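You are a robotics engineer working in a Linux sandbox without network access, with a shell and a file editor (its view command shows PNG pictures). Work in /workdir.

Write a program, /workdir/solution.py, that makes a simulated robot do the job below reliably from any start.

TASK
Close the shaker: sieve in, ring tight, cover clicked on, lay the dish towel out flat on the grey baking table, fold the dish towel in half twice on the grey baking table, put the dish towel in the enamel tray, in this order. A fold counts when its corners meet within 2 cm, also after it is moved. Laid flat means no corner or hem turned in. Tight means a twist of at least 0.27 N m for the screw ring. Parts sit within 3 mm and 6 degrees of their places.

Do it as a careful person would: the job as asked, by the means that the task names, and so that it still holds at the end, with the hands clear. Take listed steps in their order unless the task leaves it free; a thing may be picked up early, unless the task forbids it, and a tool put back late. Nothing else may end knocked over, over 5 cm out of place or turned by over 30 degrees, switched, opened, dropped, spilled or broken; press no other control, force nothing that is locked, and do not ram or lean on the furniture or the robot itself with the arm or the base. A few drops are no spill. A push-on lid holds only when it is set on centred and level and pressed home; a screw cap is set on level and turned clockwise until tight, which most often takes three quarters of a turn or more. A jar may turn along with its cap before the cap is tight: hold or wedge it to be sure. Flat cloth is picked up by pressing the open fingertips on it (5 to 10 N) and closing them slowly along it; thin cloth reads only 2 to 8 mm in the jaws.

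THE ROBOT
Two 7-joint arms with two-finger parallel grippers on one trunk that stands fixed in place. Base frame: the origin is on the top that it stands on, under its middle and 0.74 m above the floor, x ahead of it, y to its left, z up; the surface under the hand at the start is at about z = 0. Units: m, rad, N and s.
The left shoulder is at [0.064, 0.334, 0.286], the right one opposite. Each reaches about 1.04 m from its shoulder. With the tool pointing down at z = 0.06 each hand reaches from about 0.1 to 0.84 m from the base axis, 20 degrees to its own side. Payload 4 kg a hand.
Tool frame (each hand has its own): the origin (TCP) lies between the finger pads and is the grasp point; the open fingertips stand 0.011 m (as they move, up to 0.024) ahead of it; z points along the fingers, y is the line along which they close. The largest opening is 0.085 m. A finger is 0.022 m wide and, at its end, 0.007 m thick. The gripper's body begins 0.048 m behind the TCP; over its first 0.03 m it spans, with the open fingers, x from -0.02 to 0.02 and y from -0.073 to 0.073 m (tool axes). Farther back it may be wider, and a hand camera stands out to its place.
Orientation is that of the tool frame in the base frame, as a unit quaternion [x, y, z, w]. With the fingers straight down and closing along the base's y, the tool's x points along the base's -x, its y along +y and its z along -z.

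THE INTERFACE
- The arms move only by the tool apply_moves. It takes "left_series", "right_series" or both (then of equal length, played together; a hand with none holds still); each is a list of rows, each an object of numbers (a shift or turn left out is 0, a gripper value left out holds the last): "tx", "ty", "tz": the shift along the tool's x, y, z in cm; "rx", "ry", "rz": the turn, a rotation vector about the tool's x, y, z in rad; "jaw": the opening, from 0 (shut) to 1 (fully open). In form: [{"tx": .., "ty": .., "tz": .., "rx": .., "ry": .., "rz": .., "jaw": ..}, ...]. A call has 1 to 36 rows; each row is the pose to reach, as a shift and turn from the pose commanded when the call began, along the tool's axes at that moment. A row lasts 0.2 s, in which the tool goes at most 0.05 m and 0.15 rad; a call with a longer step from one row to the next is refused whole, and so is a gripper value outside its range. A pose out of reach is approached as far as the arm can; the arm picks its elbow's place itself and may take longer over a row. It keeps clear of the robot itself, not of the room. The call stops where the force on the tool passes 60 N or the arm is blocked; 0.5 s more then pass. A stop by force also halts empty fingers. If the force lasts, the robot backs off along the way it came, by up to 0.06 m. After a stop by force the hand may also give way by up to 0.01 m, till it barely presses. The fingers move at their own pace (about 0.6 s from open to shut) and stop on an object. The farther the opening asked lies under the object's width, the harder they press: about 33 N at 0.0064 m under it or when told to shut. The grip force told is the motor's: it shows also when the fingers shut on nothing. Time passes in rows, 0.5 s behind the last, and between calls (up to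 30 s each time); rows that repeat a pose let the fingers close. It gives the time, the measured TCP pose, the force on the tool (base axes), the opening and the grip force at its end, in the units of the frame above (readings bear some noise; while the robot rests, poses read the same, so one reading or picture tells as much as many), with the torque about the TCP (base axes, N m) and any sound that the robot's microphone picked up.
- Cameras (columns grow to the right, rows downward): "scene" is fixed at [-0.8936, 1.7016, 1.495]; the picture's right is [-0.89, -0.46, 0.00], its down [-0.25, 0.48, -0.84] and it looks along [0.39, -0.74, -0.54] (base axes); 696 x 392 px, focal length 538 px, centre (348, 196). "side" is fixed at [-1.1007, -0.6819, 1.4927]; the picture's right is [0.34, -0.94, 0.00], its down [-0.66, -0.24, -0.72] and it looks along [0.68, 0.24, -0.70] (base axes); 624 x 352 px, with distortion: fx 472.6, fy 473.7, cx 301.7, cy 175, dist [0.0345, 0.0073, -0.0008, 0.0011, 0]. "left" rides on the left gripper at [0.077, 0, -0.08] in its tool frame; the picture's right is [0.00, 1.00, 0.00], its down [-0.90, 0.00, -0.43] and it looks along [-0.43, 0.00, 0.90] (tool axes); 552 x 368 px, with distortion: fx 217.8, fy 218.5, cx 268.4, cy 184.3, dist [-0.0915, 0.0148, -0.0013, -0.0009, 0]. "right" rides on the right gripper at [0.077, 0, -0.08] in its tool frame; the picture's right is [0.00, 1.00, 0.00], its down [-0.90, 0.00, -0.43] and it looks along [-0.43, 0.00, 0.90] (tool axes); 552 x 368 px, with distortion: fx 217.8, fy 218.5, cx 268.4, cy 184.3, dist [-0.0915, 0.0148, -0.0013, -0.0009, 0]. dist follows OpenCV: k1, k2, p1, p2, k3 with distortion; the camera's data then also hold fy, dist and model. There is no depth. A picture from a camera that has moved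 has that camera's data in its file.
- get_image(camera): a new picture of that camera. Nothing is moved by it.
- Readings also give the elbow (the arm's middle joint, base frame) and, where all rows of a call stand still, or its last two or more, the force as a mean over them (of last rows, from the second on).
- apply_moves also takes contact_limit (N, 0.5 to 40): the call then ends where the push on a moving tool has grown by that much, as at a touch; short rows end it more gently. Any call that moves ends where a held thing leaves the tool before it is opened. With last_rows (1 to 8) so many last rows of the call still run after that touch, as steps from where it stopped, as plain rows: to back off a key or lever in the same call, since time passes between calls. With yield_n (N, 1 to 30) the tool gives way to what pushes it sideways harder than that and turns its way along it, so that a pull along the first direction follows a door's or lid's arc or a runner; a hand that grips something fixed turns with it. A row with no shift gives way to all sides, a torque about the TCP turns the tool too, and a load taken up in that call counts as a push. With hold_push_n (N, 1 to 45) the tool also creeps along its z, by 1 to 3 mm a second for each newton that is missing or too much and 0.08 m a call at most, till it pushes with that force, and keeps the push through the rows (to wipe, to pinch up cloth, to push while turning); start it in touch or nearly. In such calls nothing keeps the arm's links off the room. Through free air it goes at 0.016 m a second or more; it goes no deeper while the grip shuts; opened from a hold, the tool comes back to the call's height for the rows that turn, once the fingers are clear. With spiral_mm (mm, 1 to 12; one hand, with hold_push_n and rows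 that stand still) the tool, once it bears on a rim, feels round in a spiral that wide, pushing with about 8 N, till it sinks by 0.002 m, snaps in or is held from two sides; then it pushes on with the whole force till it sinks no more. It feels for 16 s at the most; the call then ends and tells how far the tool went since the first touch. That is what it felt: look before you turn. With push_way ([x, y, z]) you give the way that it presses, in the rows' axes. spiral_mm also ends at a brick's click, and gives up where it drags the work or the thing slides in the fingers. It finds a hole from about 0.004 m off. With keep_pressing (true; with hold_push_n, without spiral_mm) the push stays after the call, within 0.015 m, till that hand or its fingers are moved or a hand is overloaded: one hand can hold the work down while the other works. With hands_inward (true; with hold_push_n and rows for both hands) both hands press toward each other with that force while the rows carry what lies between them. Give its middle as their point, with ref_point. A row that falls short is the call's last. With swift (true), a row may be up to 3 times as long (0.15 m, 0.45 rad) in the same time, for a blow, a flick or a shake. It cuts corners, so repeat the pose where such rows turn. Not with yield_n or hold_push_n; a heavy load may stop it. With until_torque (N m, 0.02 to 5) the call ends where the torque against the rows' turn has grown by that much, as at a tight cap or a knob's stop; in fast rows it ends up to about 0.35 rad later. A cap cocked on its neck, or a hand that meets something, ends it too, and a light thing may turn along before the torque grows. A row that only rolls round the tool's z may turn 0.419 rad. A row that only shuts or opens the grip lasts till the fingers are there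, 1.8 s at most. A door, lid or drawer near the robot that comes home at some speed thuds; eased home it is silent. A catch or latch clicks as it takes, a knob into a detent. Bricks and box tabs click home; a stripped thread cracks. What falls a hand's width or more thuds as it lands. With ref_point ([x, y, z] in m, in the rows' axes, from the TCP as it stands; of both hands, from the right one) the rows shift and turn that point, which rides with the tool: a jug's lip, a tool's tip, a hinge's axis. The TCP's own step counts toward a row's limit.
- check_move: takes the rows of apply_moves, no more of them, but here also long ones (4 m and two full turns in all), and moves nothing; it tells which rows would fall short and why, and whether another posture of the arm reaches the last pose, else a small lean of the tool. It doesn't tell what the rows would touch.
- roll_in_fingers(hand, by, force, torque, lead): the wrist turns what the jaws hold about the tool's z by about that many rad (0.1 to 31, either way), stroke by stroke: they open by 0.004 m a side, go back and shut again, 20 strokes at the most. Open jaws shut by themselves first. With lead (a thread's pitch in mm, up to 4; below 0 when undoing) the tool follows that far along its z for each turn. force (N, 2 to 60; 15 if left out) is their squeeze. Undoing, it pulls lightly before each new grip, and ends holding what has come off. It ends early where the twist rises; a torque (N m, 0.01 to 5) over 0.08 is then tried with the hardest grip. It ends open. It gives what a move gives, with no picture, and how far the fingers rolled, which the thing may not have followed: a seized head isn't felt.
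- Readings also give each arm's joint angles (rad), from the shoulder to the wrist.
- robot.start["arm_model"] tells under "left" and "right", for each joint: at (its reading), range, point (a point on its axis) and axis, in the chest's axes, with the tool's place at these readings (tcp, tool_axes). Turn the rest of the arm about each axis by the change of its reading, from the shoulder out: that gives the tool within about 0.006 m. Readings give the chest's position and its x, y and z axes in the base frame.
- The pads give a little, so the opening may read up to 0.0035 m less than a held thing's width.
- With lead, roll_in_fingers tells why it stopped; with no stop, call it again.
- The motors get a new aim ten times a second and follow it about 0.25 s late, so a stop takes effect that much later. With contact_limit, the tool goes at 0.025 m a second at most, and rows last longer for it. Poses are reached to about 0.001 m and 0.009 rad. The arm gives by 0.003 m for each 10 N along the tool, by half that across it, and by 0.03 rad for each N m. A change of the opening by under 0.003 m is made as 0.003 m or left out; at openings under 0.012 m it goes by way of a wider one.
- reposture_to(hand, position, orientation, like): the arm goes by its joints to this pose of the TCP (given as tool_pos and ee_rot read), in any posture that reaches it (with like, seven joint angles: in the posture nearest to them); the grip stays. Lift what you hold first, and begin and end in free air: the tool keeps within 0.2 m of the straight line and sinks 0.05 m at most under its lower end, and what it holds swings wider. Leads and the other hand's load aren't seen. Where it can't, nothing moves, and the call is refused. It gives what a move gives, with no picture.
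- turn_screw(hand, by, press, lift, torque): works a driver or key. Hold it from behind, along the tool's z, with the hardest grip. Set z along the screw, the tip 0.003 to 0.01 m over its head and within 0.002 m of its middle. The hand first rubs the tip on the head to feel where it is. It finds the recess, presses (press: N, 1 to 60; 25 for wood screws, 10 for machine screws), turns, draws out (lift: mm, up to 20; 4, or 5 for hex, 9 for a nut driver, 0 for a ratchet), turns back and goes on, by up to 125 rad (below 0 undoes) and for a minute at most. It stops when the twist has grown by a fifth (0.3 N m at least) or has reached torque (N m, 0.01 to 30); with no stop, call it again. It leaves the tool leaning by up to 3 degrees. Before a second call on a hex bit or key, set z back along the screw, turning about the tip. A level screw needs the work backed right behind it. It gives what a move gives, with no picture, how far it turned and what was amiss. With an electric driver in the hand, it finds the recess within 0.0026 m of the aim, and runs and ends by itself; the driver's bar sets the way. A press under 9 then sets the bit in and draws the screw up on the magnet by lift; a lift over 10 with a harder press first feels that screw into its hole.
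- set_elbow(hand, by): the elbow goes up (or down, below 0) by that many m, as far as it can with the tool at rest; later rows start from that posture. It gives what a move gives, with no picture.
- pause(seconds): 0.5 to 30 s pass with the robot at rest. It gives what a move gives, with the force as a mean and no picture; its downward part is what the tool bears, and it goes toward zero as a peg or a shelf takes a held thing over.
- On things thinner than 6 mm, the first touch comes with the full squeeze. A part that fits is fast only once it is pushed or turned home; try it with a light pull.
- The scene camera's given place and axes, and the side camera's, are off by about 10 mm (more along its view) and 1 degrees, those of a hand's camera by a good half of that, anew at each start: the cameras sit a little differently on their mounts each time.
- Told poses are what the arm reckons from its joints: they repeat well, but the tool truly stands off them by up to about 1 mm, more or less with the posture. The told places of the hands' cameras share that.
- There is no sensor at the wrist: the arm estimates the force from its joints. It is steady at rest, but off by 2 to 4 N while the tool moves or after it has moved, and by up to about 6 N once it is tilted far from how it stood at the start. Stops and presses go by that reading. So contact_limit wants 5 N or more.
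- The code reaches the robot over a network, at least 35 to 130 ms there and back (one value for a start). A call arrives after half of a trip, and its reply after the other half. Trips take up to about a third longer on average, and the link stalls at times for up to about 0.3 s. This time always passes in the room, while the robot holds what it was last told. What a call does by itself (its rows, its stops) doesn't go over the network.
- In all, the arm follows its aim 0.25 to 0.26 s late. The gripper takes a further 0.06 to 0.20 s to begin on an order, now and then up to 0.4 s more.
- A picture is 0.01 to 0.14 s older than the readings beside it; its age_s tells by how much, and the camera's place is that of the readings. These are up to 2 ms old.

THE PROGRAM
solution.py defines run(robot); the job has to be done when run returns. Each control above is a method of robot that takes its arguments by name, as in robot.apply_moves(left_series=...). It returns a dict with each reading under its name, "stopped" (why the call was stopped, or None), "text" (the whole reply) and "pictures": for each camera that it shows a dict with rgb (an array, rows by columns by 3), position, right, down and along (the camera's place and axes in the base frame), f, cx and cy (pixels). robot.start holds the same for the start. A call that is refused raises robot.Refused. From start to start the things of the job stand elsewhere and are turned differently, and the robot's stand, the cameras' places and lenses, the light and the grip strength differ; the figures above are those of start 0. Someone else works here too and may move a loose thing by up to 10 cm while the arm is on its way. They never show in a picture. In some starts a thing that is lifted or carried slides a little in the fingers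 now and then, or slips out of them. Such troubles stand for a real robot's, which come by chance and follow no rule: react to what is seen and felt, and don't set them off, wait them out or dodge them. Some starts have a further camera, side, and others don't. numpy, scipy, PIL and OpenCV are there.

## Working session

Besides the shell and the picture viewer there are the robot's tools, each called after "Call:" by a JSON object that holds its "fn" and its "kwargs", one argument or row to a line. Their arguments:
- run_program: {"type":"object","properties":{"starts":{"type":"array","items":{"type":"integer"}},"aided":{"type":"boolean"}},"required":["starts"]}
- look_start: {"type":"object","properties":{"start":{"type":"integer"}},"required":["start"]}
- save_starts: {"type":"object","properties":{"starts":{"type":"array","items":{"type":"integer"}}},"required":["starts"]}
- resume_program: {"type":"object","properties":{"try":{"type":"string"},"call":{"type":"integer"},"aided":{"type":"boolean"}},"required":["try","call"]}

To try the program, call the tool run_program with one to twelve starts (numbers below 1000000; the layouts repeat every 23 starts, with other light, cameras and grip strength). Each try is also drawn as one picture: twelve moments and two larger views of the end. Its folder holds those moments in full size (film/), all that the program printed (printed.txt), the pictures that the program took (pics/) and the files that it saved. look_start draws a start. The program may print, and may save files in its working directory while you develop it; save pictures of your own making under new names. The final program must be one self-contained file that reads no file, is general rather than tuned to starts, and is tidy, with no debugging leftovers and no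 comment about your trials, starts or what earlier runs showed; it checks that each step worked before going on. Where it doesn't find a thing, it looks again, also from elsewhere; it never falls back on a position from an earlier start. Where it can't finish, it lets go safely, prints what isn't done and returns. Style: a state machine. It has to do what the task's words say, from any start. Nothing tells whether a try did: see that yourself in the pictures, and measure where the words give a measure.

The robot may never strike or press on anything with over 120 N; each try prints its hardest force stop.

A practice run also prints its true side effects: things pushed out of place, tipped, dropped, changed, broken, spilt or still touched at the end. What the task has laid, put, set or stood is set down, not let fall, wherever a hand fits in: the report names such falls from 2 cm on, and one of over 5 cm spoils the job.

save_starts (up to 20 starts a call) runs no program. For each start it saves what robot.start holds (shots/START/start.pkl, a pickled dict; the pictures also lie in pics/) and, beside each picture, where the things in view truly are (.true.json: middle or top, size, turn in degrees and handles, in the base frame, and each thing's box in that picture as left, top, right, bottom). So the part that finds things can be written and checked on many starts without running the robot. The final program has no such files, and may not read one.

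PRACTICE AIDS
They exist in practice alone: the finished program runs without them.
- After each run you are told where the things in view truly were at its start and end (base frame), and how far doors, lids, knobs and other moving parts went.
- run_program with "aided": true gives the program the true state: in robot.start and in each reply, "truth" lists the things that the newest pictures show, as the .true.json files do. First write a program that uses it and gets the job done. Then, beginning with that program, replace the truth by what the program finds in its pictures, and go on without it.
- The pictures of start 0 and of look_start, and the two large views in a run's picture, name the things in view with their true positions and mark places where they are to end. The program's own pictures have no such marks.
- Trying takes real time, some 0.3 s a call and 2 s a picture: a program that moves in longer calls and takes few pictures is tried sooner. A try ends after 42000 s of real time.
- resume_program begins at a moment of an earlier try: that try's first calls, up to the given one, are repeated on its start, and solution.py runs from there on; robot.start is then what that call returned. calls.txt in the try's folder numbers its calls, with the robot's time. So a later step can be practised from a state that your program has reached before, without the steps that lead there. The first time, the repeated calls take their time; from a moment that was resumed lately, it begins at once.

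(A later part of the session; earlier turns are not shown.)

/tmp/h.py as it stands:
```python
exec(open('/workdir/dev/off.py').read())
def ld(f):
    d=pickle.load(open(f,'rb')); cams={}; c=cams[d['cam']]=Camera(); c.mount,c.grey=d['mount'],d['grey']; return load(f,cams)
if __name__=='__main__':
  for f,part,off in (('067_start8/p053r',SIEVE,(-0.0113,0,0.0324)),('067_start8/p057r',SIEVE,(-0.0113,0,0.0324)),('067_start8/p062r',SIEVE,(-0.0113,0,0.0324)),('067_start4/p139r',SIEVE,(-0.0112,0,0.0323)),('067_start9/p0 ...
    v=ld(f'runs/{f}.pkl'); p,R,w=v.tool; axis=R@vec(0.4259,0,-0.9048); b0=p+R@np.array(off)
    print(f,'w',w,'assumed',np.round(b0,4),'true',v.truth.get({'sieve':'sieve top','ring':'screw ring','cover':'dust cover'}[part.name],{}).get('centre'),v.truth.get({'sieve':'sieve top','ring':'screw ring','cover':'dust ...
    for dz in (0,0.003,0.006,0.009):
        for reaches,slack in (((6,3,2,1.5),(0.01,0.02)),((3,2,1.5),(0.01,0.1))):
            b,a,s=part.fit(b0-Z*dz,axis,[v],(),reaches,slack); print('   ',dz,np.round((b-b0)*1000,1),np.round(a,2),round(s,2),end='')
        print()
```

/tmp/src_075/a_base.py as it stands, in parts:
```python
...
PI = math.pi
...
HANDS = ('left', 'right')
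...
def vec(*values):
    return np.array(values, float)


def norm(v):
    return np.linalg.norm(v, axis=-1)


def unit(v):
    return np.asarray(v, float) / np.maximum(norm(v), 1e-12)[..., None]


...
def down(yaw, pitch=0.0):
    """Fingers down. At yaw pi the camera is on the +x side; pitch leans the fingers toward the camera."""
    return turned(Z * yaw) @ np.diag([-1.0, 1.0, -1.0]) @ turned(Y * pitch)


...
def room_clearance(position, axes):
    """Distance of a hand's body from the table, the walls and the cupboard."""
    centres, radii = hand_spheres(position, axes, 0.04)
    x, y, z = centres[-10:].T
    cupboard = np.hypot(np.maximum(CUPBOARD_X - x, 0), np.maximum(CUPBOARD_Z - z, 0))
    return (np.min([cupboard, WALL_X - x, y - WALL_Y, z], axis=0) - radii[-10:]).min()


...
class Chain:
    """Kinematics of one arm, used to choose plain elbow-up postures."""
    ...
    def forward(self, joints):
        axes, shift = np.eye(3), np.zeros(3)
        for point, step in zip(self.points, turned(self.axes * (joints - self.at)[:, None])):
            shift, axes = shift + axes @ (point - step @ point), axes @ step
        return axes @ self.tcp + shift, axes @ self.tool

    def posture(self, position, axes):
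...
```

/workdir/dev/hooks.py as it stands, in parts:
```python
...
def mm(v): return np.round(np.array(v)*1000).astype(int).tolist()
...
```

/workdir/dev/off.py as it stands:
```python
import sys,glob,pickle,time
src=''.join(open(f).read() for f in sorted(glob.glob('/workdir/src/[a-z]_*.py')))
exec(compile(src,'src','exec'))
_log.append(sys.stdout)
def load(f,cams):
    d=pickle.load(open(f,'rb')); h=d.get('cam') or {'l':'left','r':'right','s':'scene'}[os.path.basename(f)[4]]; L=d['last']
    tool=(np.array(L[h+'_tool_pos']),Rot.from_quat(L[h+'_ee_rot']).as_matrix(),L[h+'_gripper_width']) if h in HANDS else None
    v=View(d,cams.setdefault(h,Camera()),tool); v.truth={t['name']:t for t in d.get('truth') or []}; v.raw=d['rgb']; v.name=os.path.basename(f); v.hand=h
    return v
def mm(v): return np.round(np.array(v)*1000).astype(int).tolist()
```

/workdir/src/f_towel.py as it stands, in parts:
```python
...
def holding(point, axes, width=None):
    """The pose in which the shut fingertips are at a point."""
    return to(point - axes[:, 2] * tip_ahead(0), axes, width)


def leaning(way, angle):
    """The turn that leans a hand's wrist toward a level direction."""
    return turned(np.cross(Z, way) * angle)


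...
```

Call:
{"fn": "resume_program", "kwargs": {
  "try": "068_start4",
  "call": 256,
  "aided": true
}}

```text
start 4: the program ran to its end; ended at 560 s after 53 calls; force stops 0; side effects: none; picture: runs/078_start4/film.png
truly, at the start (base frame, m): sieve top middle [0.263, 0.23, 0.018], turned -85.0 degrees; screw ring middle [0.047, 0.229, 0.02], turned -90.0 degrees; dust cover middle [0.08, 0.115, 0.019], turned -90.0 degrees; dish towel middle [0.194, -0.237, 0.025], its own corners [[0.267, -0.345, 0.001], [0.157, -0.23, 0.001], [0.082, -0.209, 0.013], [0.257, -0.311, 0.041]], 16% lying open; grey baking table top [0.33, -0.23, 0.0], turned 90.0 degrees; towel tray top [0.133, -0.55, 0.004], turned -100.0 degrees; enamel tray middle [0.133, -0.55, 0.014], turned -100.0 degrees
truly, at the end (base frame, m): screw ring middle [0.195, 0.125, 0.094], turned 45.0 degrees; dust cover middle [0.195, 0.125, 0.108], turned -120.0 degrees; dish towel middle [0.431, 0.001, 0.005], its own corners [[0.541, 0.089, 0.003], [0.54, 0.091, 0.001], [0.519, 0.121, 0.001], [0.532, 0.061, 0.001]], 28% lying open; grey baking table top [0.33, -0.23, 0.0], turned 90.0 degrees; towel tray top [0.133, -0.55, 0.004], turned -100.0 degrees; shaker can middle [0.195, 0.125, 0.055], turned -103.0 degrees; small drying board middle [0.136, 0.161, 0.006], turned -90.0 degrees
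truly, parts that move: pink mailer back wall turns from 90 (shut) to 0 (open) degrees: -0 at the start, -0 to -0 on the way, -0 at the end; pink mailer lid turns from 90 (shut) to 0 (open) degrees: -0 at the start, -0 to -0 on the way, -0 at the end; pink mailer left outer wall turns from 90 (shut) to 0 (open) degrees: 0 at the start, 0 to 0 on the way, 0 at the end; pink mailer right outer wall turns from 90 (shut) to 0 (open) degrees: -0 at the start, -0 to -0 on the way, -0 at the end; pink mailer front wall turns from 90 (shut) to 0 (open) degrees: 0 at the start, 0 to 0 on the way, 0 at the end; pink mailer right wall top turns from 90 (shut) to 0 (open) degrees: 0 at the start, 0 to 0 on the way, 0 at the end; pink mailer right front ear turns from 90 (shut) to 0 (open) degrees: -0 at the start, -0 to -0 on the way, -0 at the end; pink mailer right lid wing turns from 90 (shut) to 0 (open) degrees: 0 at the start, 0 to 0 on the way, 0 at the end
inspect quarter: the corners do not meet
```

```bash
cd /workdir; grep -v " pic " runs/078_start4/log.txt | grep -v -E "w0.0[3-9]" | cut -c1-200 | tail -n +3 | head -70
```

```text
RECT [[684, -242], [681, 244], [336, 239], [352, -241]] sides [487, 344, 480, 332] bulge 6 skew 6 blunt [6, 10, 4, 9]
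STATE inspect corners call 3 t 472.5
CORNER right [352, -241] reach [0, -7] breadth [10, 28] height 7 true ('c3', 'd', 9, 'z', 12)
9 apply t=480.8(8) r [0.3612, -0.2309, 0.0276] F[-1.1, 0.0, -0.5] w0.0013 g35
10 apply t=484.4(17) r [0.3635, -0.2282, 0.0374] F[-1.1, 1.0, 0.4] w0.0013 g35
CORNER right [352, -241] reach [-2, 0] breadth [13, 11] height -2 true ('c3', 'd', -1, 'z', 1)
STATE inspect corners call 16 t 490.2
RECT [[683, -235], [681, 247], [336, 240], [352, -244]] sides [481, 345, 484, 331] bulge 6 skew -2 blunt [2, 12, 5, 10]
STATE first fold call 16 t 490.2
20 apply t=503.6(40) l [0.6649, 0.0007, 0.0274] F[-0.1, 0.1, 12.0] w0.0064 g8 r [0.3649, -0.0001, 0.0265] F[-0.3, -0.8, 11.2] w0.0029 g35
GAPS shut (696 -220 1) (678 216 22) (344 230 1) (356 -222 2) 01:436 32:452 03:340 12:334 02:571 13:543 0.91
23 apply t=506.1(13) l [0.662, 0.0009, 0.0271] F[1.0, 0.0, 3.7] w0.0024 g36 r [0.3647, -0.0009, 0.0311] F[0.4, -0.4, 0.2] w0.0019 g35
24 apply t=510.1(21) l [0.5994, -0.1987, 0.281] F[0.0, 0.2, 2.2] w0.0024 g35 r [0.3016, -0.1986, 0.2828] F[0.6, 0.4, 0.1] w0.0019 g36
GAPS apex (626 -223 29) (611 -182 38) (277 -203 29) (291 -222 33) 01:44 32:23 03:335 12:334 02:349 13:322 0.06
27 apply t=514.7(30) l [0.5976, 0.1404, 0.0296] F[-1.1, -0.2, 0.8] w0.0024 g35 r [0.3014, 0.1421, 0.0315] F[-0.2, -1.8, 0.4] w0.0019 g35
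GAPS landed (626 -102 1) (620 -104 1) (275 -97 1) (286 -99 4) 01:6 32:11 03:340 12:345 02:351 13:334 0.51
29 apply t=515.8(5) l [0.5988, 0.1428, 0.0349] F[-0.1, -0.3, 2.1] w0.0253 g0 r [0.3013, 0.1433, 0.0363] F[-0.3, -1.5, 0.4] w0.0253 g0
30 apply t=517.5(4) l [0.5979, 0.1684, 0.0966] F[-1.5, -0.7, 0.8] w0.0253 g0 r [0.3014, 0.1681, 0.0976] F[-0.7, -1.5, -0.5] w0.0253 g0
STATE inspect half call 30 t 517.5
GAPS survey (626 -102 1) (620 -104 1) (275 -96 1) (286 -99 4) 01:6 32:11 03:340 12:345 02:351 13:334 0.52
RECT [[275, -100], [620, -105], [625, 138], [283, 138]] sides [346, 244, 342, 237] bulge 6 skew 7 blunt [6, 3, 1, 1]
STATE second fold call 33 t 521.3
37 apply t=535.5(36) l [0.4571, 0.1168, 0.026] F[1.0, -0.6, 10.4] w0.0035 g36 r [0.4546, -0.0825, 0.0266] F[0.3, 1.1, 9.6] w0.0035 g36
GAPS shut (593 -104 3) (593 -103 1) (302 -93 1) (323 -97 3) 01:2 32:21 03:270 12:291 02:291 13:270 0.42
40 apply t=537.6(14) l [0.4546, 0.1176, 0.0297] F[-0.8, -1.9, -0.6] w0.0035 g36 r [0.4522, -0.0846, 0.0289] F[-1.0, 2.3, -0.8] w0.0035 g36
41 apply t=542.8(39) l [0.3142, 0.1775, 0.2042] F[1.7, 0.7, 0.1] w0.0035 g35 r [0.5146, 0.1964, 0.205] F[-1.3, 0.1, -0.5] w0.0035 g36
GAPS apex (528 230 47) (522 199 47) (511 202 7) (529 187 47) 01:31 32:46 03:43 12:41 02:51 13:13 0.06
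44 apply t=546.2(29) l [0.341, -0.0854, 0.0261] F[1.6, 0.6, -1.2] w0.0035 g35 r [0.5432, -0.0685, 0.0246] F[-4.9, 4.6, 2.4] w0.0035 g35
GAPS landed (542 90 3) (541 92 1) (519 121 1) (533 62 1) 01:3 32:60 03:29 12:36 02:38 13:31 0.27
46 apply t=547.4(6) l [0.341, -0.0854, 0.037] F[-0.3, 0.4, -1.4] w0.0256 g0 r [0.5432, -0.0686, 0.032] F[-2.0, 4.2, 0.7] w0.0248 g0
47 apply t=549.1(6) l [0.3441, -0.114, 0.0963] F[1.0, 1.5, -1.7] w0.0256 g0 r [0.5456, -0.1024, 0.0932] F[-2.9, 2.8, 0.4] w0.0248 g0
STATE find tray call 47 t 549.1
TRAY [0.137, -0.551, 0.0] -10 0.7173
STATE inspect quarter call 49 t 553.1
GAPS survey (541 89 3) (540 91 1) (519 121 1) (532 61 1) 01:3 32:61 03:29 12:36 02:38 13:31 0.28
RECT [[318, -98], [558, -80], [523, 121], [292, 57]] sides [242, 204, 240, 157] bulge 13 skew 1 blunt [14, 2, 6, 8]
FAILED inspect quarter the corners do not meet
STATE inspect call 53 t 559.6
```

```bash
cd /workdir && cat > /tmp/ik.py <<'E'
src=open('/tmp/h.py').read().split("if __name__")[0]; exec(src)
st=pickle.load(open('/workdir/shots/0/start.pkl','rb'))
ch={h:Chain(st,h) for h in HANDS}
print(np.round(ch['left'].range,2).tolist())
way=unit(vec(0.1,-1,0))
for h,pts in (('left',[((0.455,0.1,0.003),0,0),((0.33,0.2,0.19),1.47,0.2),((0.355,-0.065,0.016),1.47,0.7),((0.355,-0.065,0.016),1.47,0.9)]),('right',[((0.455,-0.065,0.003),0,0),((0.50,0.21,0.19),1.47,0.2),((0.525,-0.05,0.016),1.47,0.9)])):
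  for y0 in (PI,0):
    for p,t,l in pts:
        pos,ax,_=holding(vec(*p),leaning(way,l)@down(y0+t)); q=ch[h].posture(pos,ax); e=ch[h].forward(q)
        print(h,round(y0,1),p,t,l,np.round(q,2),'err',mm(norm(e[0]-pos)),'clear',mm(room_clearance(pos,ax)))
E
python3 /tmp/ik.py
```

```text
[[-3.05, 3.05], [-2.2, 2.2], [-3.05, 3.05], [0.03, 2.53], [-3.05, 3.05], [-2.04, 2.04], [-3.05, 3.05]]
left 3.1 (0.455, 0.1, 0.003) 0 0 [ 0.53  0.73  0.01  1.82 -0.01  0.59 -0.52] err 0 clear 72
left 3.1 (0.33, 0.2, 0.19) 1.47 0.2 [ 0.62  0.2   0.01  1.99  0.17  1.09 -2.17] err 0 clear 183
left 3.1 (0.355, -0.065, 0.016) 1.47 0.7 [ 1.1   1.28  0.02  0.74  0.23  1.78 -2.58] err 0 clear 59
left 3.1 (0.355, -0.065, 0.016) 1.47 0.9 [ 1.2   1.44  0.38  0.52  0.01  1.99 -2.45] err 11 clear 45
left 0 (0.455, 0.1, 0.003) 0 0 [ 0.51  0.74 -0.03  1.82  0.03  0.59  2.59] err 0 clear 72
left 0 (0.33, 0.2, 0.19) 1.47 0.2 [ 0.61  0.2  -0.    1.99  0.17  1.09  0.97] err 0 clear 183
left 0 (0.355, -0.065, 0.016) 1.47 0.7 [1.09 1.28 0.01 0.74 0.24 1.78 0.55] err 0 clear 26
left 0 (0.355, -0.065, 0.016) 1.47 0.9 [1.2  1.44 0.38 0.52 0.01 1.99 0.69] err 11 clear 0
right 3.1 (0.455, -0.065, 0.003) 0 0 [ 0.59  0.76  0.01  1.75 -0.01  0.63 -0.58] err 0 clear 72
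right 3.1 (0.5, 0.21, 0.19) 1.47 0.2 [ 0.81  0.93 -0.01  0.7  -0.15  1.38  0.67] err 0 clear 167
right 3.1 (0.525, -0.05, 0.016) 1.47 0.9 [ 0.01  1.02 -0.04  1.69 -1.17  0.97  2.4 ] err 0 clear 45
right 0 (0.455, -0.065, 0.003) 0 0 [ 0.57  0.76 -0.02  1.75  0.03  0.63  2.53] err 0 clear 72
right 0 (0.5, 0.21, 0.19) 1.47 0.2 [ 0.81  0.93  0.    0.7  -0.16  1.38 -2.46] err 0 clear 167
right 0 (0.525, -0.05, 0.016) 1.47 0.9 [ 0.02  1.02 -0.03  1.69 -1.18  0.98 -0.74] err 0 clear 0
```

```bash
cd /workdir && ls src dev && wc -l src/*.py && cat src/f_towel.py
```

```text
dev:
build.py
dry.py
e_sight_air.py
f_towel_air.py
f_towel_v1.py
fold_head.py
fold_tail.py
g.sh
geo.py
hooks.py
l.sh
last.sh
lib0.py
lib1.py
lib2.py
mont.py
off.py
shear.py
spreads.py
state_3.pkl
state_6.pkl
sum.sh
t.py
t1.py
t_const.py
t_parts.py
t_parts2.py
t_plan.py
t_tips.py
top.py
tow.py
x.sh

src:
a_base.py
b_view.py
c_parts.py
d_shaker.py
e_sight.py
f_towel.py
z_main.py
  279 src/a_base.py
  160 src/b_view.py
  189 src/c_parts.py
  432 src/d_shaker.py
  199 src/e_sight.py
  483 src/f_towel.py
  188 src/z_main.py
 1930 total


# ---------------------------------------------------------------- handling the towel

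THINNEST = 0.0013               # jaws that read less have only nipped the hem


def touching(point, axes, width, clearance, out):
    """Where the TCP stands when the pads are just over a point near an edge of the cloth; `out` leads off the cloth.

    A pitched hand touches with one corner of each pad, which has to be on the cloth as well as the pad's middle.
    """
    raised = axes[:, 0] * np.clip(0.11 * axes[2, 0], -0.011, 0.011)
    share = np.clip(0.5 - 0.7 * unit(raised) @ out, 0, 1)
    return at_height(point, clearance) - axes[:, 2] * tip_ahead(width) + raised * (share, share, 1)


def holding(point, axes, width=None):
    """The pose in which the shut fingertips are at a point."""
    return to(point - axes[:, 2] * tip_ahead(0), axes, width)


def leaning(way, angle):
    """The turn that leans a hand's wrist toward a level direction."""
    return turned(np.cross(Z, way) * angle)


def trailing(depth, run, lowest=0.013):
    """Steps (along, up) that lay hanging cloth down such that its hem is drawn along from the first touch."""
    lying = np.array([length for length in (1e-4, 0.012, 0.03, 0.06, 0.1, 0.15, 0.2) if length < 0.7 * depth])
    pull, hanging = 0.4 * lying, depth - lying
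    drawn = (run - depth) * 0.8 * np.minimum(0.3 + lying / 0.02, 1)
    return [*zip(drawn + lying + pull * np.arcsinh(hanging / pull), np.hypot(hanging, pull) - pull), (run, lowest)]


def outward(corners):
    """The ways in which the corners of a polygon point."""
    sides = unit(np.roll(corners, -1, axis=0) - corners)
    return unit(np.roll(sides, 1, axis=0) - sides)


def off_wall(position):
    """The nearest place in which a hand can turn freely."""
    return np.minimum(position, (0.6, 1, 1))


def yaw_of(axes):
    return heading(axes[:, 1]) - PI / 2


def wrist_roll(hand, position, yaw):
    """About how far the last joint of a hand that points down is from the middle of its range."""
    return wrapped(yaw - PI - heading(position - SHOULDER[hand]))


def pinch_axes(hand, point, way, turn=0.0):
    """A hand's axes for a pinch that closes along `way` as nearly as reach allows and can then make that turn."""
    offset, pitch = np.mgrid[-1.5:1.51:0.05, -0.6:0.61:0.025].reshape(2, -1)
    easy = heading(point - SHOULDER[hand]) + PI + 0.4 * SIDE[hand] - turn / 2
    yaw = easy + wrapped(heading(way) + PI / 2 + offset - easy, PI)
    wrist = norm((point - SHOULDER[hand])[:2] + 0.31 * (np.sin(pitch) * [np.cos(yaw), np.sin(yaw)]).T)
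    centres, radii = hand_spheres(-Z * tip_ahead(0), np.eye(3), 0.04)
    wallward = -np.c_[np.cos(yaw) * np.cos(pitch), np.sin(yaw), np.cos(yaw) * np.sin(pitch)]
    body = point[0] + (wallward @ centres.T + radii - 0.07 * centres[:, 2])[:, -10:].max(axis=1)
    trouble = np.abs(wrist - np.clip(wrist, 0.275, 0.7)) + np.maximum(body + 0.016 - WALL_X, 0)
    best = np.argmin(offset ** 2 + pitch ** 2 + 100 * trouble)
    return down(yaw[best], pitch[best])


def corner_keys(spots):
    """Given a point and the way out at a corner for each hand: key poses by the fingertips' inset and height."""
    axes = {h: pinch_axes(h, *spots[h]) for h in spots}

    def key(inset, height, lean=0.0, width=None):
        tilted = {h: leaning(out, lean) @ axes[h] for h, (_, out) in spots.items()}
        return {h: to(touching(point - out * inset, tilted[h], 0, height, out), tilted[h], width)
                for h, (point, out) in spots.items()}

    return key


class Towel:
    """What all work on the towel shares: looking at it, pinching it up and letting it go."""

    MIDDLE = vec(0.48, 0, 0)    # of the free part of the table in front of both arms
    SURVEY = {h: to((0.49, 0.18 * SIDE[h], 0.28), inward(h, 0), OPEN) for h in HANDS}
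    ASIDE = {h: to((0.47, 0.45 * SIDE[h], 0.25), inward(h, 0.6), OPEN) for h in HANDS}

    def __init__(self, arms, eyes, board, red_things):
        self.arms, self.eyes, self.board = arms, eyes, board
        self.red_things = red_things    # outlines of what must not be taken for the towel

    def take_posture(self):
        self.arms.go({h: to(at_height(self.arms.place(h), 0.28), width=OPEN) for h in HANDS})
        for hand in HANDS[::-1]:
            self.arms.reposture(hand, *self.SURVEY[hand][:2])

    def approach(self, key):
        """Move empty hands through free air; each wrist turns away from the wall, and the way that it can go."""
        arms, keys = self.arms, [{}, {}, {}]
        for hand, (goal, axes, width) in key.items():
            start, now = arms.place(hand), arms.axes(hand)
            turn = (wrist_roll(hand, goal, yaw_of(axes)) - wrist_roll(hand, start, yaw_of(now))
                    + heading(goal - SHOULDER[hand]) - heading(start - SHOULDER[hand]))
            if start[0] > 0.6:
                keys[0][hand] = to(off_wall(start))
            if abs(turn) > 2.8:
                keys[1][hand] = to(off_wall(at_height((start + goal) / 2, max(start[2], goal[2]))),
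                                   down(yaw_of(now) + turn / 2), width)
            keys[2][hand] = to(off_wall(goal), axes, width)
        for part in keys + [key] * any(goal[0] > 0.6 for goal, _, _ in key.values()):
            if part:
                arms.leave(part)

    def outline(self, *hands, centre=MIDDLE, reach=(0.25, 0.38), height=0.002):
        outline = Outline(Plan([self.eyes.look(h) for h in hands], centre, reach, self.red_things, height))
        draw(self.arms, outline)  # DEV
        return outline

    def survey(self, height=0.002):
        """Look down on the working area with both cameras; a flipped wrist or a drifted elbow is set right."""
        with contextlib.suppress(Failed):
            self.approach(self.SURVEY)
        for hand, (position, axes, _) in self.SURVEY.items():
            joints = self.arms.reading[hand + '_joint angles']
            if joints[5] < 0 or abs(joints[2]) > 1.1 or norm(self.arms.place(hand) - position) > 0.01:
                self.arms.reposture(hand, position, axes)
        return self.outline(*HANDS, height=height)

    def find(self):
        """Points of the towel, wherever it lies."""
        stations = [('right', (0.36, -0.22, 0.24), down(1.1 * PI)), *[(h, *self.SURVEY[h][:2]) for h in HANDS],
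                    ('right', (0.42, -0.6, 0.28), down(0.8 * PI, 0.1)), ('left', (0.38, 0.3, 0.28), down(PI))]
        for hand, position, axes in stations:
            points = red_patch(self.eyes.look_from(hand, vec(*position), axes), self.red_things)
            if points is not None:
                return points
        raise Failed('the towel was not found')

    def clear(self, tip):
        """Whether the fingers have room round a tip."""
        return self.board.beyond(tip.place)[0] > 0.04 and tip.place[0] < WALL_X - 0.03

    def holds(self, hand):
        return 0.0006 < self.arms.width(hand) < 0.02

    def check_hold(self, *hands):
        for hand in hands:
            if not self.holds(hand):
                raise Failed(f'the {hand} hand does not hold the towel')

    def pinch(self, spots, width, push=7, clearance=0.004, step=0.0):
        """Pinch the cloth up from the table; spots gives a point, the hand's axes and the way out for each hand.

        Where the outer finger stands beside the cloth, the hand tilts so that it is lower by `step`.
        """
        arms, widths = self.arms, [width] * 3 + list(np.arange(width - 0.01, 0.012, -0.01)) + [0]

        def tilted(hand, opening):
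            _, axes, out = spots[hand]
            return leaning(out, math.asin(step / (max(opening, 0.016) + 0.004))) @ axes

        goals = {h: touching(spots[h][0], tilted(h, width), width, clearance, spots[h][2]) for h in spots}
        self.approach({h: to(goals[h] + Z * 0.06, tilted(h, width), width) for h in spots})
        arms.leave({h: to(goals[h]) for h in spots})
        rows = {h + '_series': arms.series(h, [(goals[h] + (tilted(h, width) - tilted(h, w))[:, 2] * 0.02, tilted(h, w), w)
                                               for w in widths]) for h in spots}
        arms.call('apply_moves', **rows, hold_push_n=push)
        snap(self.eyes, 'shut', list(spots))  # DEV

    def release(self, *hands, width=0.04):
        """Open these hands where they are and lift them off the cloth."""
        self.arms.leave({**{h: to(width=width) for h in hands}, 'rows': 2})
        self.arms.leave({h: to(self.arms.place(h) + Z * 0.06) for h in hands})

    def check_layers(self, hands, thinnest, thickest):
        """Let go again unless the jaws' openings show the right number of layers."""
        if not all(thinnest < self.arms.width(h) < thickest for h in hands):
            self.release(*hands, width=0.05)
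            raise Failed('the fingers did not get the right layers')

    def let_go(self):
        """Lay down in the working area what the hands still hold, and open them."""
        arms, held = self.arms, [h for h in HANDS if self.holds(h)]
        arms.leave({h: to(at_height(arms.place(h), max(arms.place(h)[2], 0.09)), None, 0 if h in held else 0.04) for h in HANDS})
        goals = {h: vec(0.47, arms.place(h)[1], 0.04) for h in held}
        if len(held) == 1:
            self.approach({OTHER[held[0]]: self.ASIDE[OTHER[held[0]]]})
            goals[held[0]][1] = 0.28 * SIDE[held[0]]
        if held:
            arms.leave({h: to(goals[h] + Z * 0.05, down(yaw_of(arms.axes(h)))) for h in held})
            arms.leave({h: to(goals[h]) for h in held})
            self.release(*held)


class Spreading(Towel):
    """Untangles the towel and lays it out flat, with its long sides across in front of the robot."""

    NEAR, FAR = 0.28, 0.7       # between which the towel is laid

    def pinch_tips(self, tips, turns, inset=0.012, width=0.046):
        """Pinch up tips of the towel, such that the hands can make these turns afterwards."""
        points = {h: tip.place - tip.out * inset for h, tip in tips.items()}
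        self.pinch({h: (points[h], pinch_axes(h, points[h], tip.out, turns[h]), tip.out) for h, tip in tips.items()},
                   width, step=0.0012)
        self.arms.leave({h: to(self.arms.place(h) + Z * 0.025) for h in tips})

    def take(self, hand, tip):
        """Grip the towel at a tip, or farther in if the hand stays empty."""
        for inset, width in ((0.011, 0.042), (0.022, 0.07)):
            self.pinch_tips({hand: tip}, {hand: 0}, inset, width)
            if THINNEST < self.arms.width(hand) < 0.012:
                return
            self.release(hand)
        raise Failed('the towel could not be pinched up')

    def take_first(self):
        """Grip the towel by the tip that sticks out farthest; tells with which hand."""
        points = self.find()
        centre = np.median(points, axis=0)
        hand = 'left' if centre[1] > 0.05 else 'right'
        end = points[np.argmax(norm(points - centre) - 2 * np.maximum(0.2 - points[:, 0], 0))]
        axes = pinch_axes(hand, end, np.cross(Z, end - SHOULDER[hand]))
        self.approach({hand: holding(at_height(end, 0.13), axes, OPEN), OTHER[hand]: self.ASIDE[OTHER[hand]]})
        outline = self.outline(hand, centre=end, reach=(0.2, 0.2))
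        tips = [tip for tip in outline.tips() if norm(tip.place - end) < 0.07 and self.clear(tip)]
        if not tips:
            raise Failed('the towel shows no tip')
        tip = max(tips, key=lambda tip: norm(tip.place - centre) - 0.1 * tip.angle)
        say('first', hand, end, tip.place, tip.out, tip.angle)  # DEV
        self.take(hand, tip)
        return hand

    def drag(self, hand):
        """Let the towel hang from one hand and draw it out across the table; gives its outline."""
        arms, other = self.arms, OTHER[hand]

        def pose(y, z, pitch):
            return {hand: to((0.47, SIDE[hand] * y, z), inward(hand, pitch), 0)}

        self.approach({other: self.ASIDE[other]})
        arms.go({hand: to(off_wall(at_height(arms.place(hand), 0.15)))}, pose(0.05, 0.48, 1.1), pose(-0.2, 0.61, 1.42),
                pose(-0.28, 0.61, 1.42), soft=3)
        snap(self.eyes, 'hang', [other])  # DEV
        arms.go(pose(-0.17, 0.55, 1.35), pose(0.1, 0.29, 1.0), {**pose(0.34, 0.06, 0.6), other: self.SURVEY[other]},
                pose(0.4, 0.04, 0.6), soft=3)
        self.check_hold(hand)
        return self.outline(other)

    def untangle(self, tips=()):
        """Hand over hand until two opposite corners are held, then lay the towel out by them."""
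        arms, tip = self.arms, min(tips, key=lambda tip: tip.angle, default=None)
        if tip is None:
            hand = self.take_first()
        else:
            hand = 'left' if tip.place[1] > 0 else 'right'
            self.approach({OTHER[hand]: self.ASIDE[OTHER[hand]]})
            self.take(hand, tip)
        for least in (0.55, 0.44, 0.44, 0):
            tips, other = self.drag(hand).tips(), OTHER[hand]
            if not tips:
                raise Failed("the towel's tail is not in view")
            tail = max(tips, key=lambda tip: norm(tip.place - arms.place(hand)))
            length = norm((tail.place - arms.place(hand))[:2])
            say('tail', tail.place, tail.angle, 'length', length)  # DEV
            self.take(other, tail)
            if length > least:
                return self.lay_out({h: inward(h, 0) for h in HANDS}, 1, 0.28, 0.28)
            self.release(hand)
            hand = other

    def spread(self, ends, centre):
        """Lift the towel by the ends of a long hem and lay it out with the other side up."""
        tips = dict(zip(HANDS, sorted(ends, key=lambda end: -end.place[1])))
        way = np.sign(np.cross(centre - tips['right'].place, tips['left'].place - tips['right'].place)[2])
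        turns = {h: wrapped(heading(vec(-way, -SIDE[h])) - heading(tips[h].out)) for h in HANDS}
        say('spread', way, turns)  # DEV
        self.pinch_tips(tips, turns)
        self.check_layers(HANDS, THINNEST, 0.005)
        yaws = {h: yaw_of(self.arms.axes(h)) + turns[h] for h in HANDS}
        self.lay_out({h: down(yaws[h] + wrapped(-way * SIDE[h] * PI / 4 - yaws[h], PI)) for h in HANDS}, way, 0.26, 0.32)

    def lay_out(self, upright, way, widest, depth):
        """Let the towel hang between the hands, `depth` long, and lay it down along x, this way."""
        arms, start = self.arms, self.NEAR if way > 0 else self.FAR
        half = min(widest, norm((arms.place('left') - arms.place('right'))[:2]) / 2 - 0.01)

        def both(run, z, aside=0.0, width=0):
            x = start + way * run
            lean = leaning(-X, np.interp(x, (0.3, 0.6, 0.7), (-0.15, 0.2 + 0.4 * z, 0.35 + 1.1 * z)))
            return {h: holding(vec(x, SIDE[h] * (half + aside), z), lean @ leaning(Y * SIDE[h], 0.5) @ upright[h], width)
                    for h in HANDS}

        arms.go({h: to(off_wall(at_height(arms.place(h), 0.1))) for h in HANDS}, both(0.2, 0.28), both(0.08, 0.37), both(0, 0.37), soft=3)
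        self.check_hold(*HANDS)
        arms.go(both(0, 0.37, widest - half), step=0.003, contact_limit=6)
        half = np.subtract(*[arms.place(h) + arms.axes(h)[:, 2] * tip_ahead(0) for h in HANDS])[1] / 2 - 0.003
        snap(self.eyes, 'taut', ['left'])  # DEV
        run = depth + 0.04
        arms.go(both(0, depth + 0.015), *[both(*step) for step in trailing(depth, run)], soft=3)
        self.check_hold(*HANDS)
        snap(self.eyes, 'laid')  # DEV
        arms.go({**both(run, 0.016, 0, 0.03), 'rows': 2})
        arms.leave(both(run, 0.07, 0.02, None))

    def in_place(self, corners):
        """Whether the towel lies such that both hands can work on it."""
        return (unit(corners[1] - corners[0])[1] > 0.97 and abs(corners[:, 1].mean()) < 0.06
                and self.NEAR < corners[:, 0].min() and corners[:, 0].max() < self.FAR - 0.007)

    def size_up(self, spots):
        """Look at corners from over the towel and from straight above: a tip that stands up shifts between the views."""
        key, sights = corner_keys(spots), {h: [] for h in spots}
        for move, inset in ((self.approach, 0.125), (self.arms.leave, 0.008)):
            move(key(inset, 0.04, width=0.06))
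            for hand, (corner, out) in spots.items():
                view = self.eyes.look(hand)
                reach, breadth = Outline(Plan([view], corner - out * 0.04, (0.12, 0.12), self.red_things, 0.001)).nose(corner, out)
                sights[hand].append((reach, breadth, (corner + out * reach - view.place) @ out / view.place[2]))
        found = {}
        for hand, (corner, out) in spots.items():
            (reach, own_reach), breadths, slants = np.transpose(sights[hand])
            height = (reach - own_reach) / (slants[0] - slants[1])
            found[hand] = Corner(corner + out * (own_reach - max(height, 0.004)), height, max(breadths.min() / 2, -own_reach))
            say('CORNER', hand, mm(corner[:2]), 'reach', mm([reach, own_reach]), 'breadth', mm(breadths), 'height', mm(height), 'true', nearest_corner(self.arms, corner, out))  # DEV
        return found

    def bend_back(self, spots):
        """Grip standing tips clear of the table and bend them the other way by peeling them back; tells which hands did."""
        arms, key = self.arms, corner_keys(spots)
        arms.leave(key(0, 0.003, width=0.055))
        arms.leave({**key(0, 0.003, width=0), 'rows': 3})
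        held = [h for h in spots if self.holds(h)]
        if held:
            key = corner_keys({h: spots[h] for h in held})
            with contextlib.suppress(Parted):
                arms.go(key(0.005, 0.02), key(0.04, 0.04, 0.15), key(0.075, 0.02, 0.3), key(0.08, 0.005, 0.3), {'rows': 2},
                        key(0.05, 0.035), key(0.004, 0.014), step=0.02)
        self.release(*spots, width=0.035)
        return held

    def smooth(self, corners, most):
        """Take the creases out of two corners, one for each hand, if they stand up or lack more than `most`."""
        spots, seen = dict(corners), {}
        for tries_left in (3, 2, 1, 0):
            seen.update(self.size_up(spots))
            creased = {h: (seen[h].crease, out) for h, (_, out) in spots.items() if seen[h].lack > most or seen[h].height > 0.0045}
            held = self.bend_back(creased) if creased and tries_left else ()
            spots = {h: spots[h] for h in creased if h in held or seen[h].height > 0.006}
            if not spots:
                break
        return seen

    def wipe(self, corner, out, missing):
        """Wipe a corner outward, which opens it if it lies turned over on top, and press it down."""
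        hand = 'left' if corner[1] > 0 else 'right'
        key, start = corner_keys({hand: (corner, out)}), 0.045 + 2 * missing
        self.approach(key(start, 0.05, width=0))
        for step in (key(start, 0.0045), {**key(0.008, 0.004), 'rows': 6}, {**key(0.008, -0.001), 'rows': 2}, key(0.008, 0.05)):
            self.arms.leave(step)
        snap(self.eyes, 'wiped', [hand])  # DEV


class Folding(Towel):
    """Folds the towel by lifting it along a middle line and laying it down again, and draws it into the tray."""

    OVER_TRAY = [to(position, down(yaw * PI), OPEN)
                 for position, yaw in (((0.2, -0.63, 0.31), 0.8), ((0.36, -0.6, 0.33), 1), ((0.2, -0.74, 0.3), 0.6))]

    def sharpen(self):
        """A ridge with a flat top props the jaws open and lets its inner layer drop: squeeze it askew till it folds."""
        arms, held = self.arms, self.fingertips()

        def key(width, lean, rows=1):
            rise = Z * (width / 2 + 0.007) * abs(math.sin(lean))
            return {'rows': rows, **{h: holding(point + rise, leaning(axes[:, 1], lean) @ axes, width)
                                     for h, (point, axes) in held.items()}}

        for lean in (0.5, -0.5, 0.65, -0.65):
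            held = {h: held[h] for h in held if arms.width(h) > 0.008}
            if not held:
                return
            for step in (key(0.032, 0), key(0.032, lean), key(0.012, lean, 2), key(0, lean, 3), key(0, 0)):
                arms.leave(step)
            snap(self.eyes, 'sharp', list(held))  # DEV

    def fingertips(self):
        return {h: (self.arms.place(h) + self.arms.axes(h)[:, 2] * tip_ahead(0), self.arms.axes(h)) for h in HANDS}

    def grip_line(self, ends, axes, width, clearance, thinnest):
        """Pinch the towel up across a line, at both its ends; ends gives the point on the edge for each hand."""
        outs = {h: unit(ends[h] - ends[OTHER[h]]) for h in HANDS}
        self.pinch({h: (ends[h] - outs[h] * 0.017, axes[h], outs[h]) for h in HANDS}, width, 10, clearance)
        self.arms.leave({**{h: to(self.arms.place(h) + Z * 0.009, width=0) for h in HANDS}, 'rows': 4})
        self.sharpen()
        self.check_layers(HANDS, thinnest, 0.008)

    def fold(self, depth, end, turn, way, leans, lowest):
        """Lift the gripped line, turn it, and lay the towel down along `way` so that the line comes to `end`."""
        arms, run, held = self.arms, depth + 0.1, self.fingertips()
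        middle, start = sum(point for point, _ in held.values()) / 2, end - way * run

        def both(place, z, share, turn=turn, width=0, back=0.0):
            spin, tilts = turned(Z * turn), {h: leaning(way, lean * share) for h, lean in zip(HANDS, leans)}
            return {h: holding(at_height(place + spin @ (point - middle), z) + tilts[h][:, 2] * back, tilts[h] @ spin @ axes, width)
                    for h, (point, axes) in held.items()}

        shares = np.linspace(0, 1, 2 + int(abs(turn) / 0.4))
        arms.go(both(middle, depth * 0.8, 0, 0),
                *[both(middle + (start - middle) * u, depth + 0.028, 0.3 * u, turn * u) for u in shares], soft=3)
        self.check_hold(*HANDS)
        snap(self.eyes, 'apex')  # DEV
        steps = trailing(depth, run - 0.015, lowest) + [(run, lowest)]
        arms.go(*[both(start + way * along, up, np.clip(along / (run - 0.015), 0.3, 1)) for along, up in steps], soft=3)
        self.check_hold(*HANDS)
        snap(self.eyes, 'landed', ['right'])  # DEV
        arms.leave({**both(end, 0.018, 1, width=0.025), 'rows': 2})
        arms.leave(both(end + way * 0.01, 0.02, 0.6, width=None, back=0.06))

    def first_fold(self, outline, corners):
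        """The short hems come together; the crease ends up on the left."""
        ends = {'left': outline.middle(*corners[:2]), 'right': outline.middle(*corners[2:])}
        back, far = unit(ends['right'] - ends['left']), ends['left'][0]
        off_the_wall = {'left': np.interp(far, (0.65, 0.7), (0.25, 0.6)), 'right': np.interp(far, (0.65, 0.7), (0, 0.55))}
        self.grip_line(ends, {h: leaning(back, off_the_wall[h]) @ down(heading(back)) for h in HANDS}, 0.046, 0.003, THINNEST)
        self.fold(LONG / 2 - 0.012, vec(0.46, 0.13, 0), -heading(-back), Y, (0.6, 0.6), 0.013)

    def second_fold(self, outline, corners, skew):
        """The long hems come together, with the crease on the right. A skew towel's upper layer lies off the middle."""
        left, right = sorted((outline.middle(*corners[:2]), outline.middle(*corners[2:])), key=lambda end: -end[1])
        ends = {'left': left + X * 0.001, 'right': right + X * (0.002 + 0.35 * skew)}
        yaw, way = heading(ends['left'] - ends['right']), unit(vec(0.1, -1, 0))
        self.grip_line(ends, dict.fromkeys(HANDS, down(yaw)), 0.078, 0.006, 0.0028)
        self.fold(SHORT / 2 - 0.015, vec(0.44, -0.06, 0), wrapped(heading(way) - PI / 2 - yaw), way, (0.7, 0.9), 0.009)

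    def find_tray(self):
        views = []
        for station in self.OVER_TRAY:
            self.approach({**self.SURVEY, 'right': station})
            views.append(self.eyes.look('right'))
            try:
                return Tray(views)
            except Failed:
                pass
        raise Failed('the tray was not found')

    @staticmethod
    def tow_path(tip, back, tray):
        """The way for the towing fingers, from a curve for the point 0.2 m behind them that the towel turns about."""
        trail = tray.axes @ turned(Z * 0.68)[:, 0]
        first, last = tip + back * 0.225, tray.centre - tray.axes @ (0.092, 0.057, 0) + trail * 0.2
        knots = np.array([first, (0.44, -0.33, 0), last + trail * 0.16, last])
        curve = CubicHermiteSpline((0, 1), knots[::3], 3 * np.diff(knots, axis=0)[::2])
        shares = np.linspace(0.12, 1, 10)
        return curve(shares) + 0.2 * unit(curve(shares, 1)), unit(curve(shares, 1))

    def put_away(self, corners, tray):
        """Grip all layers at the corner where the creases meet, and tow the towel over the table into the tray."""
        arms, index = self.arms, np.argmin(corners @ (1, 1, 0))
        tip, out = corners[index], outward(corners)[index]
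        axes = pinch_axes('right', tip, out, 0.3)
        self.pinch({'right': (tip - out * 0.0255, axes, out)}, 0.065, 8, 0.008, step=0.0048)
        self.check_layers(('right',), 0.0028, 0.018)
        keys = [holding(at_height(tip - out * 0.01, 0.021), axes, 0)]
        points, ways = self.tow_path(tip, unit(corners[index - 2] - tip), tray)
        for point, way in zip(points, ways):
            aside = (point - SHOULDER['right']) * [1, 1, 0]
            lean = leaning(unit(aside), np.clip((0.29 - norm(aside)) / 0.3, 0, 0.5))
            height = min(np.interp(tray.beyond(point), (0.03, 0.16), (0.09, 0.022)), 0.04 + 0.7 * norm(point - points[-1]))
            keys.append(holding(at_height(point, height), lean @ turned(Z * (heading(way) - heading(out))) @ axes))
        arms.move('right', *keys, to(keys[-1][0] - Z * 0.024), soft=3)
        self.check_hold('right')
        snap(self.eyes, 'towed', ['right'])  # DEV
        self.release('right', width=0.03)

    def lies_in(self, tray):
        """Whether all of the towel lies inside the tray's rim."""
        self.approach({'right': self.OVER_TRAY[0]})
        view = self.eyes.look('right')
        outline = Outline(Plan([view], tray.centre, (0.26, 0.26), height=0.012))
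        draw(self.arms, outline)  # DEV
        say('INSIDE', Tray([view]).beyond(outline.points).max(), outline.rectangle(LONG / 2, SHORT / 2, 0.03) is not None)  # DEV
        return Tray([view]).beyond(outline.points).max() < 0.005
```

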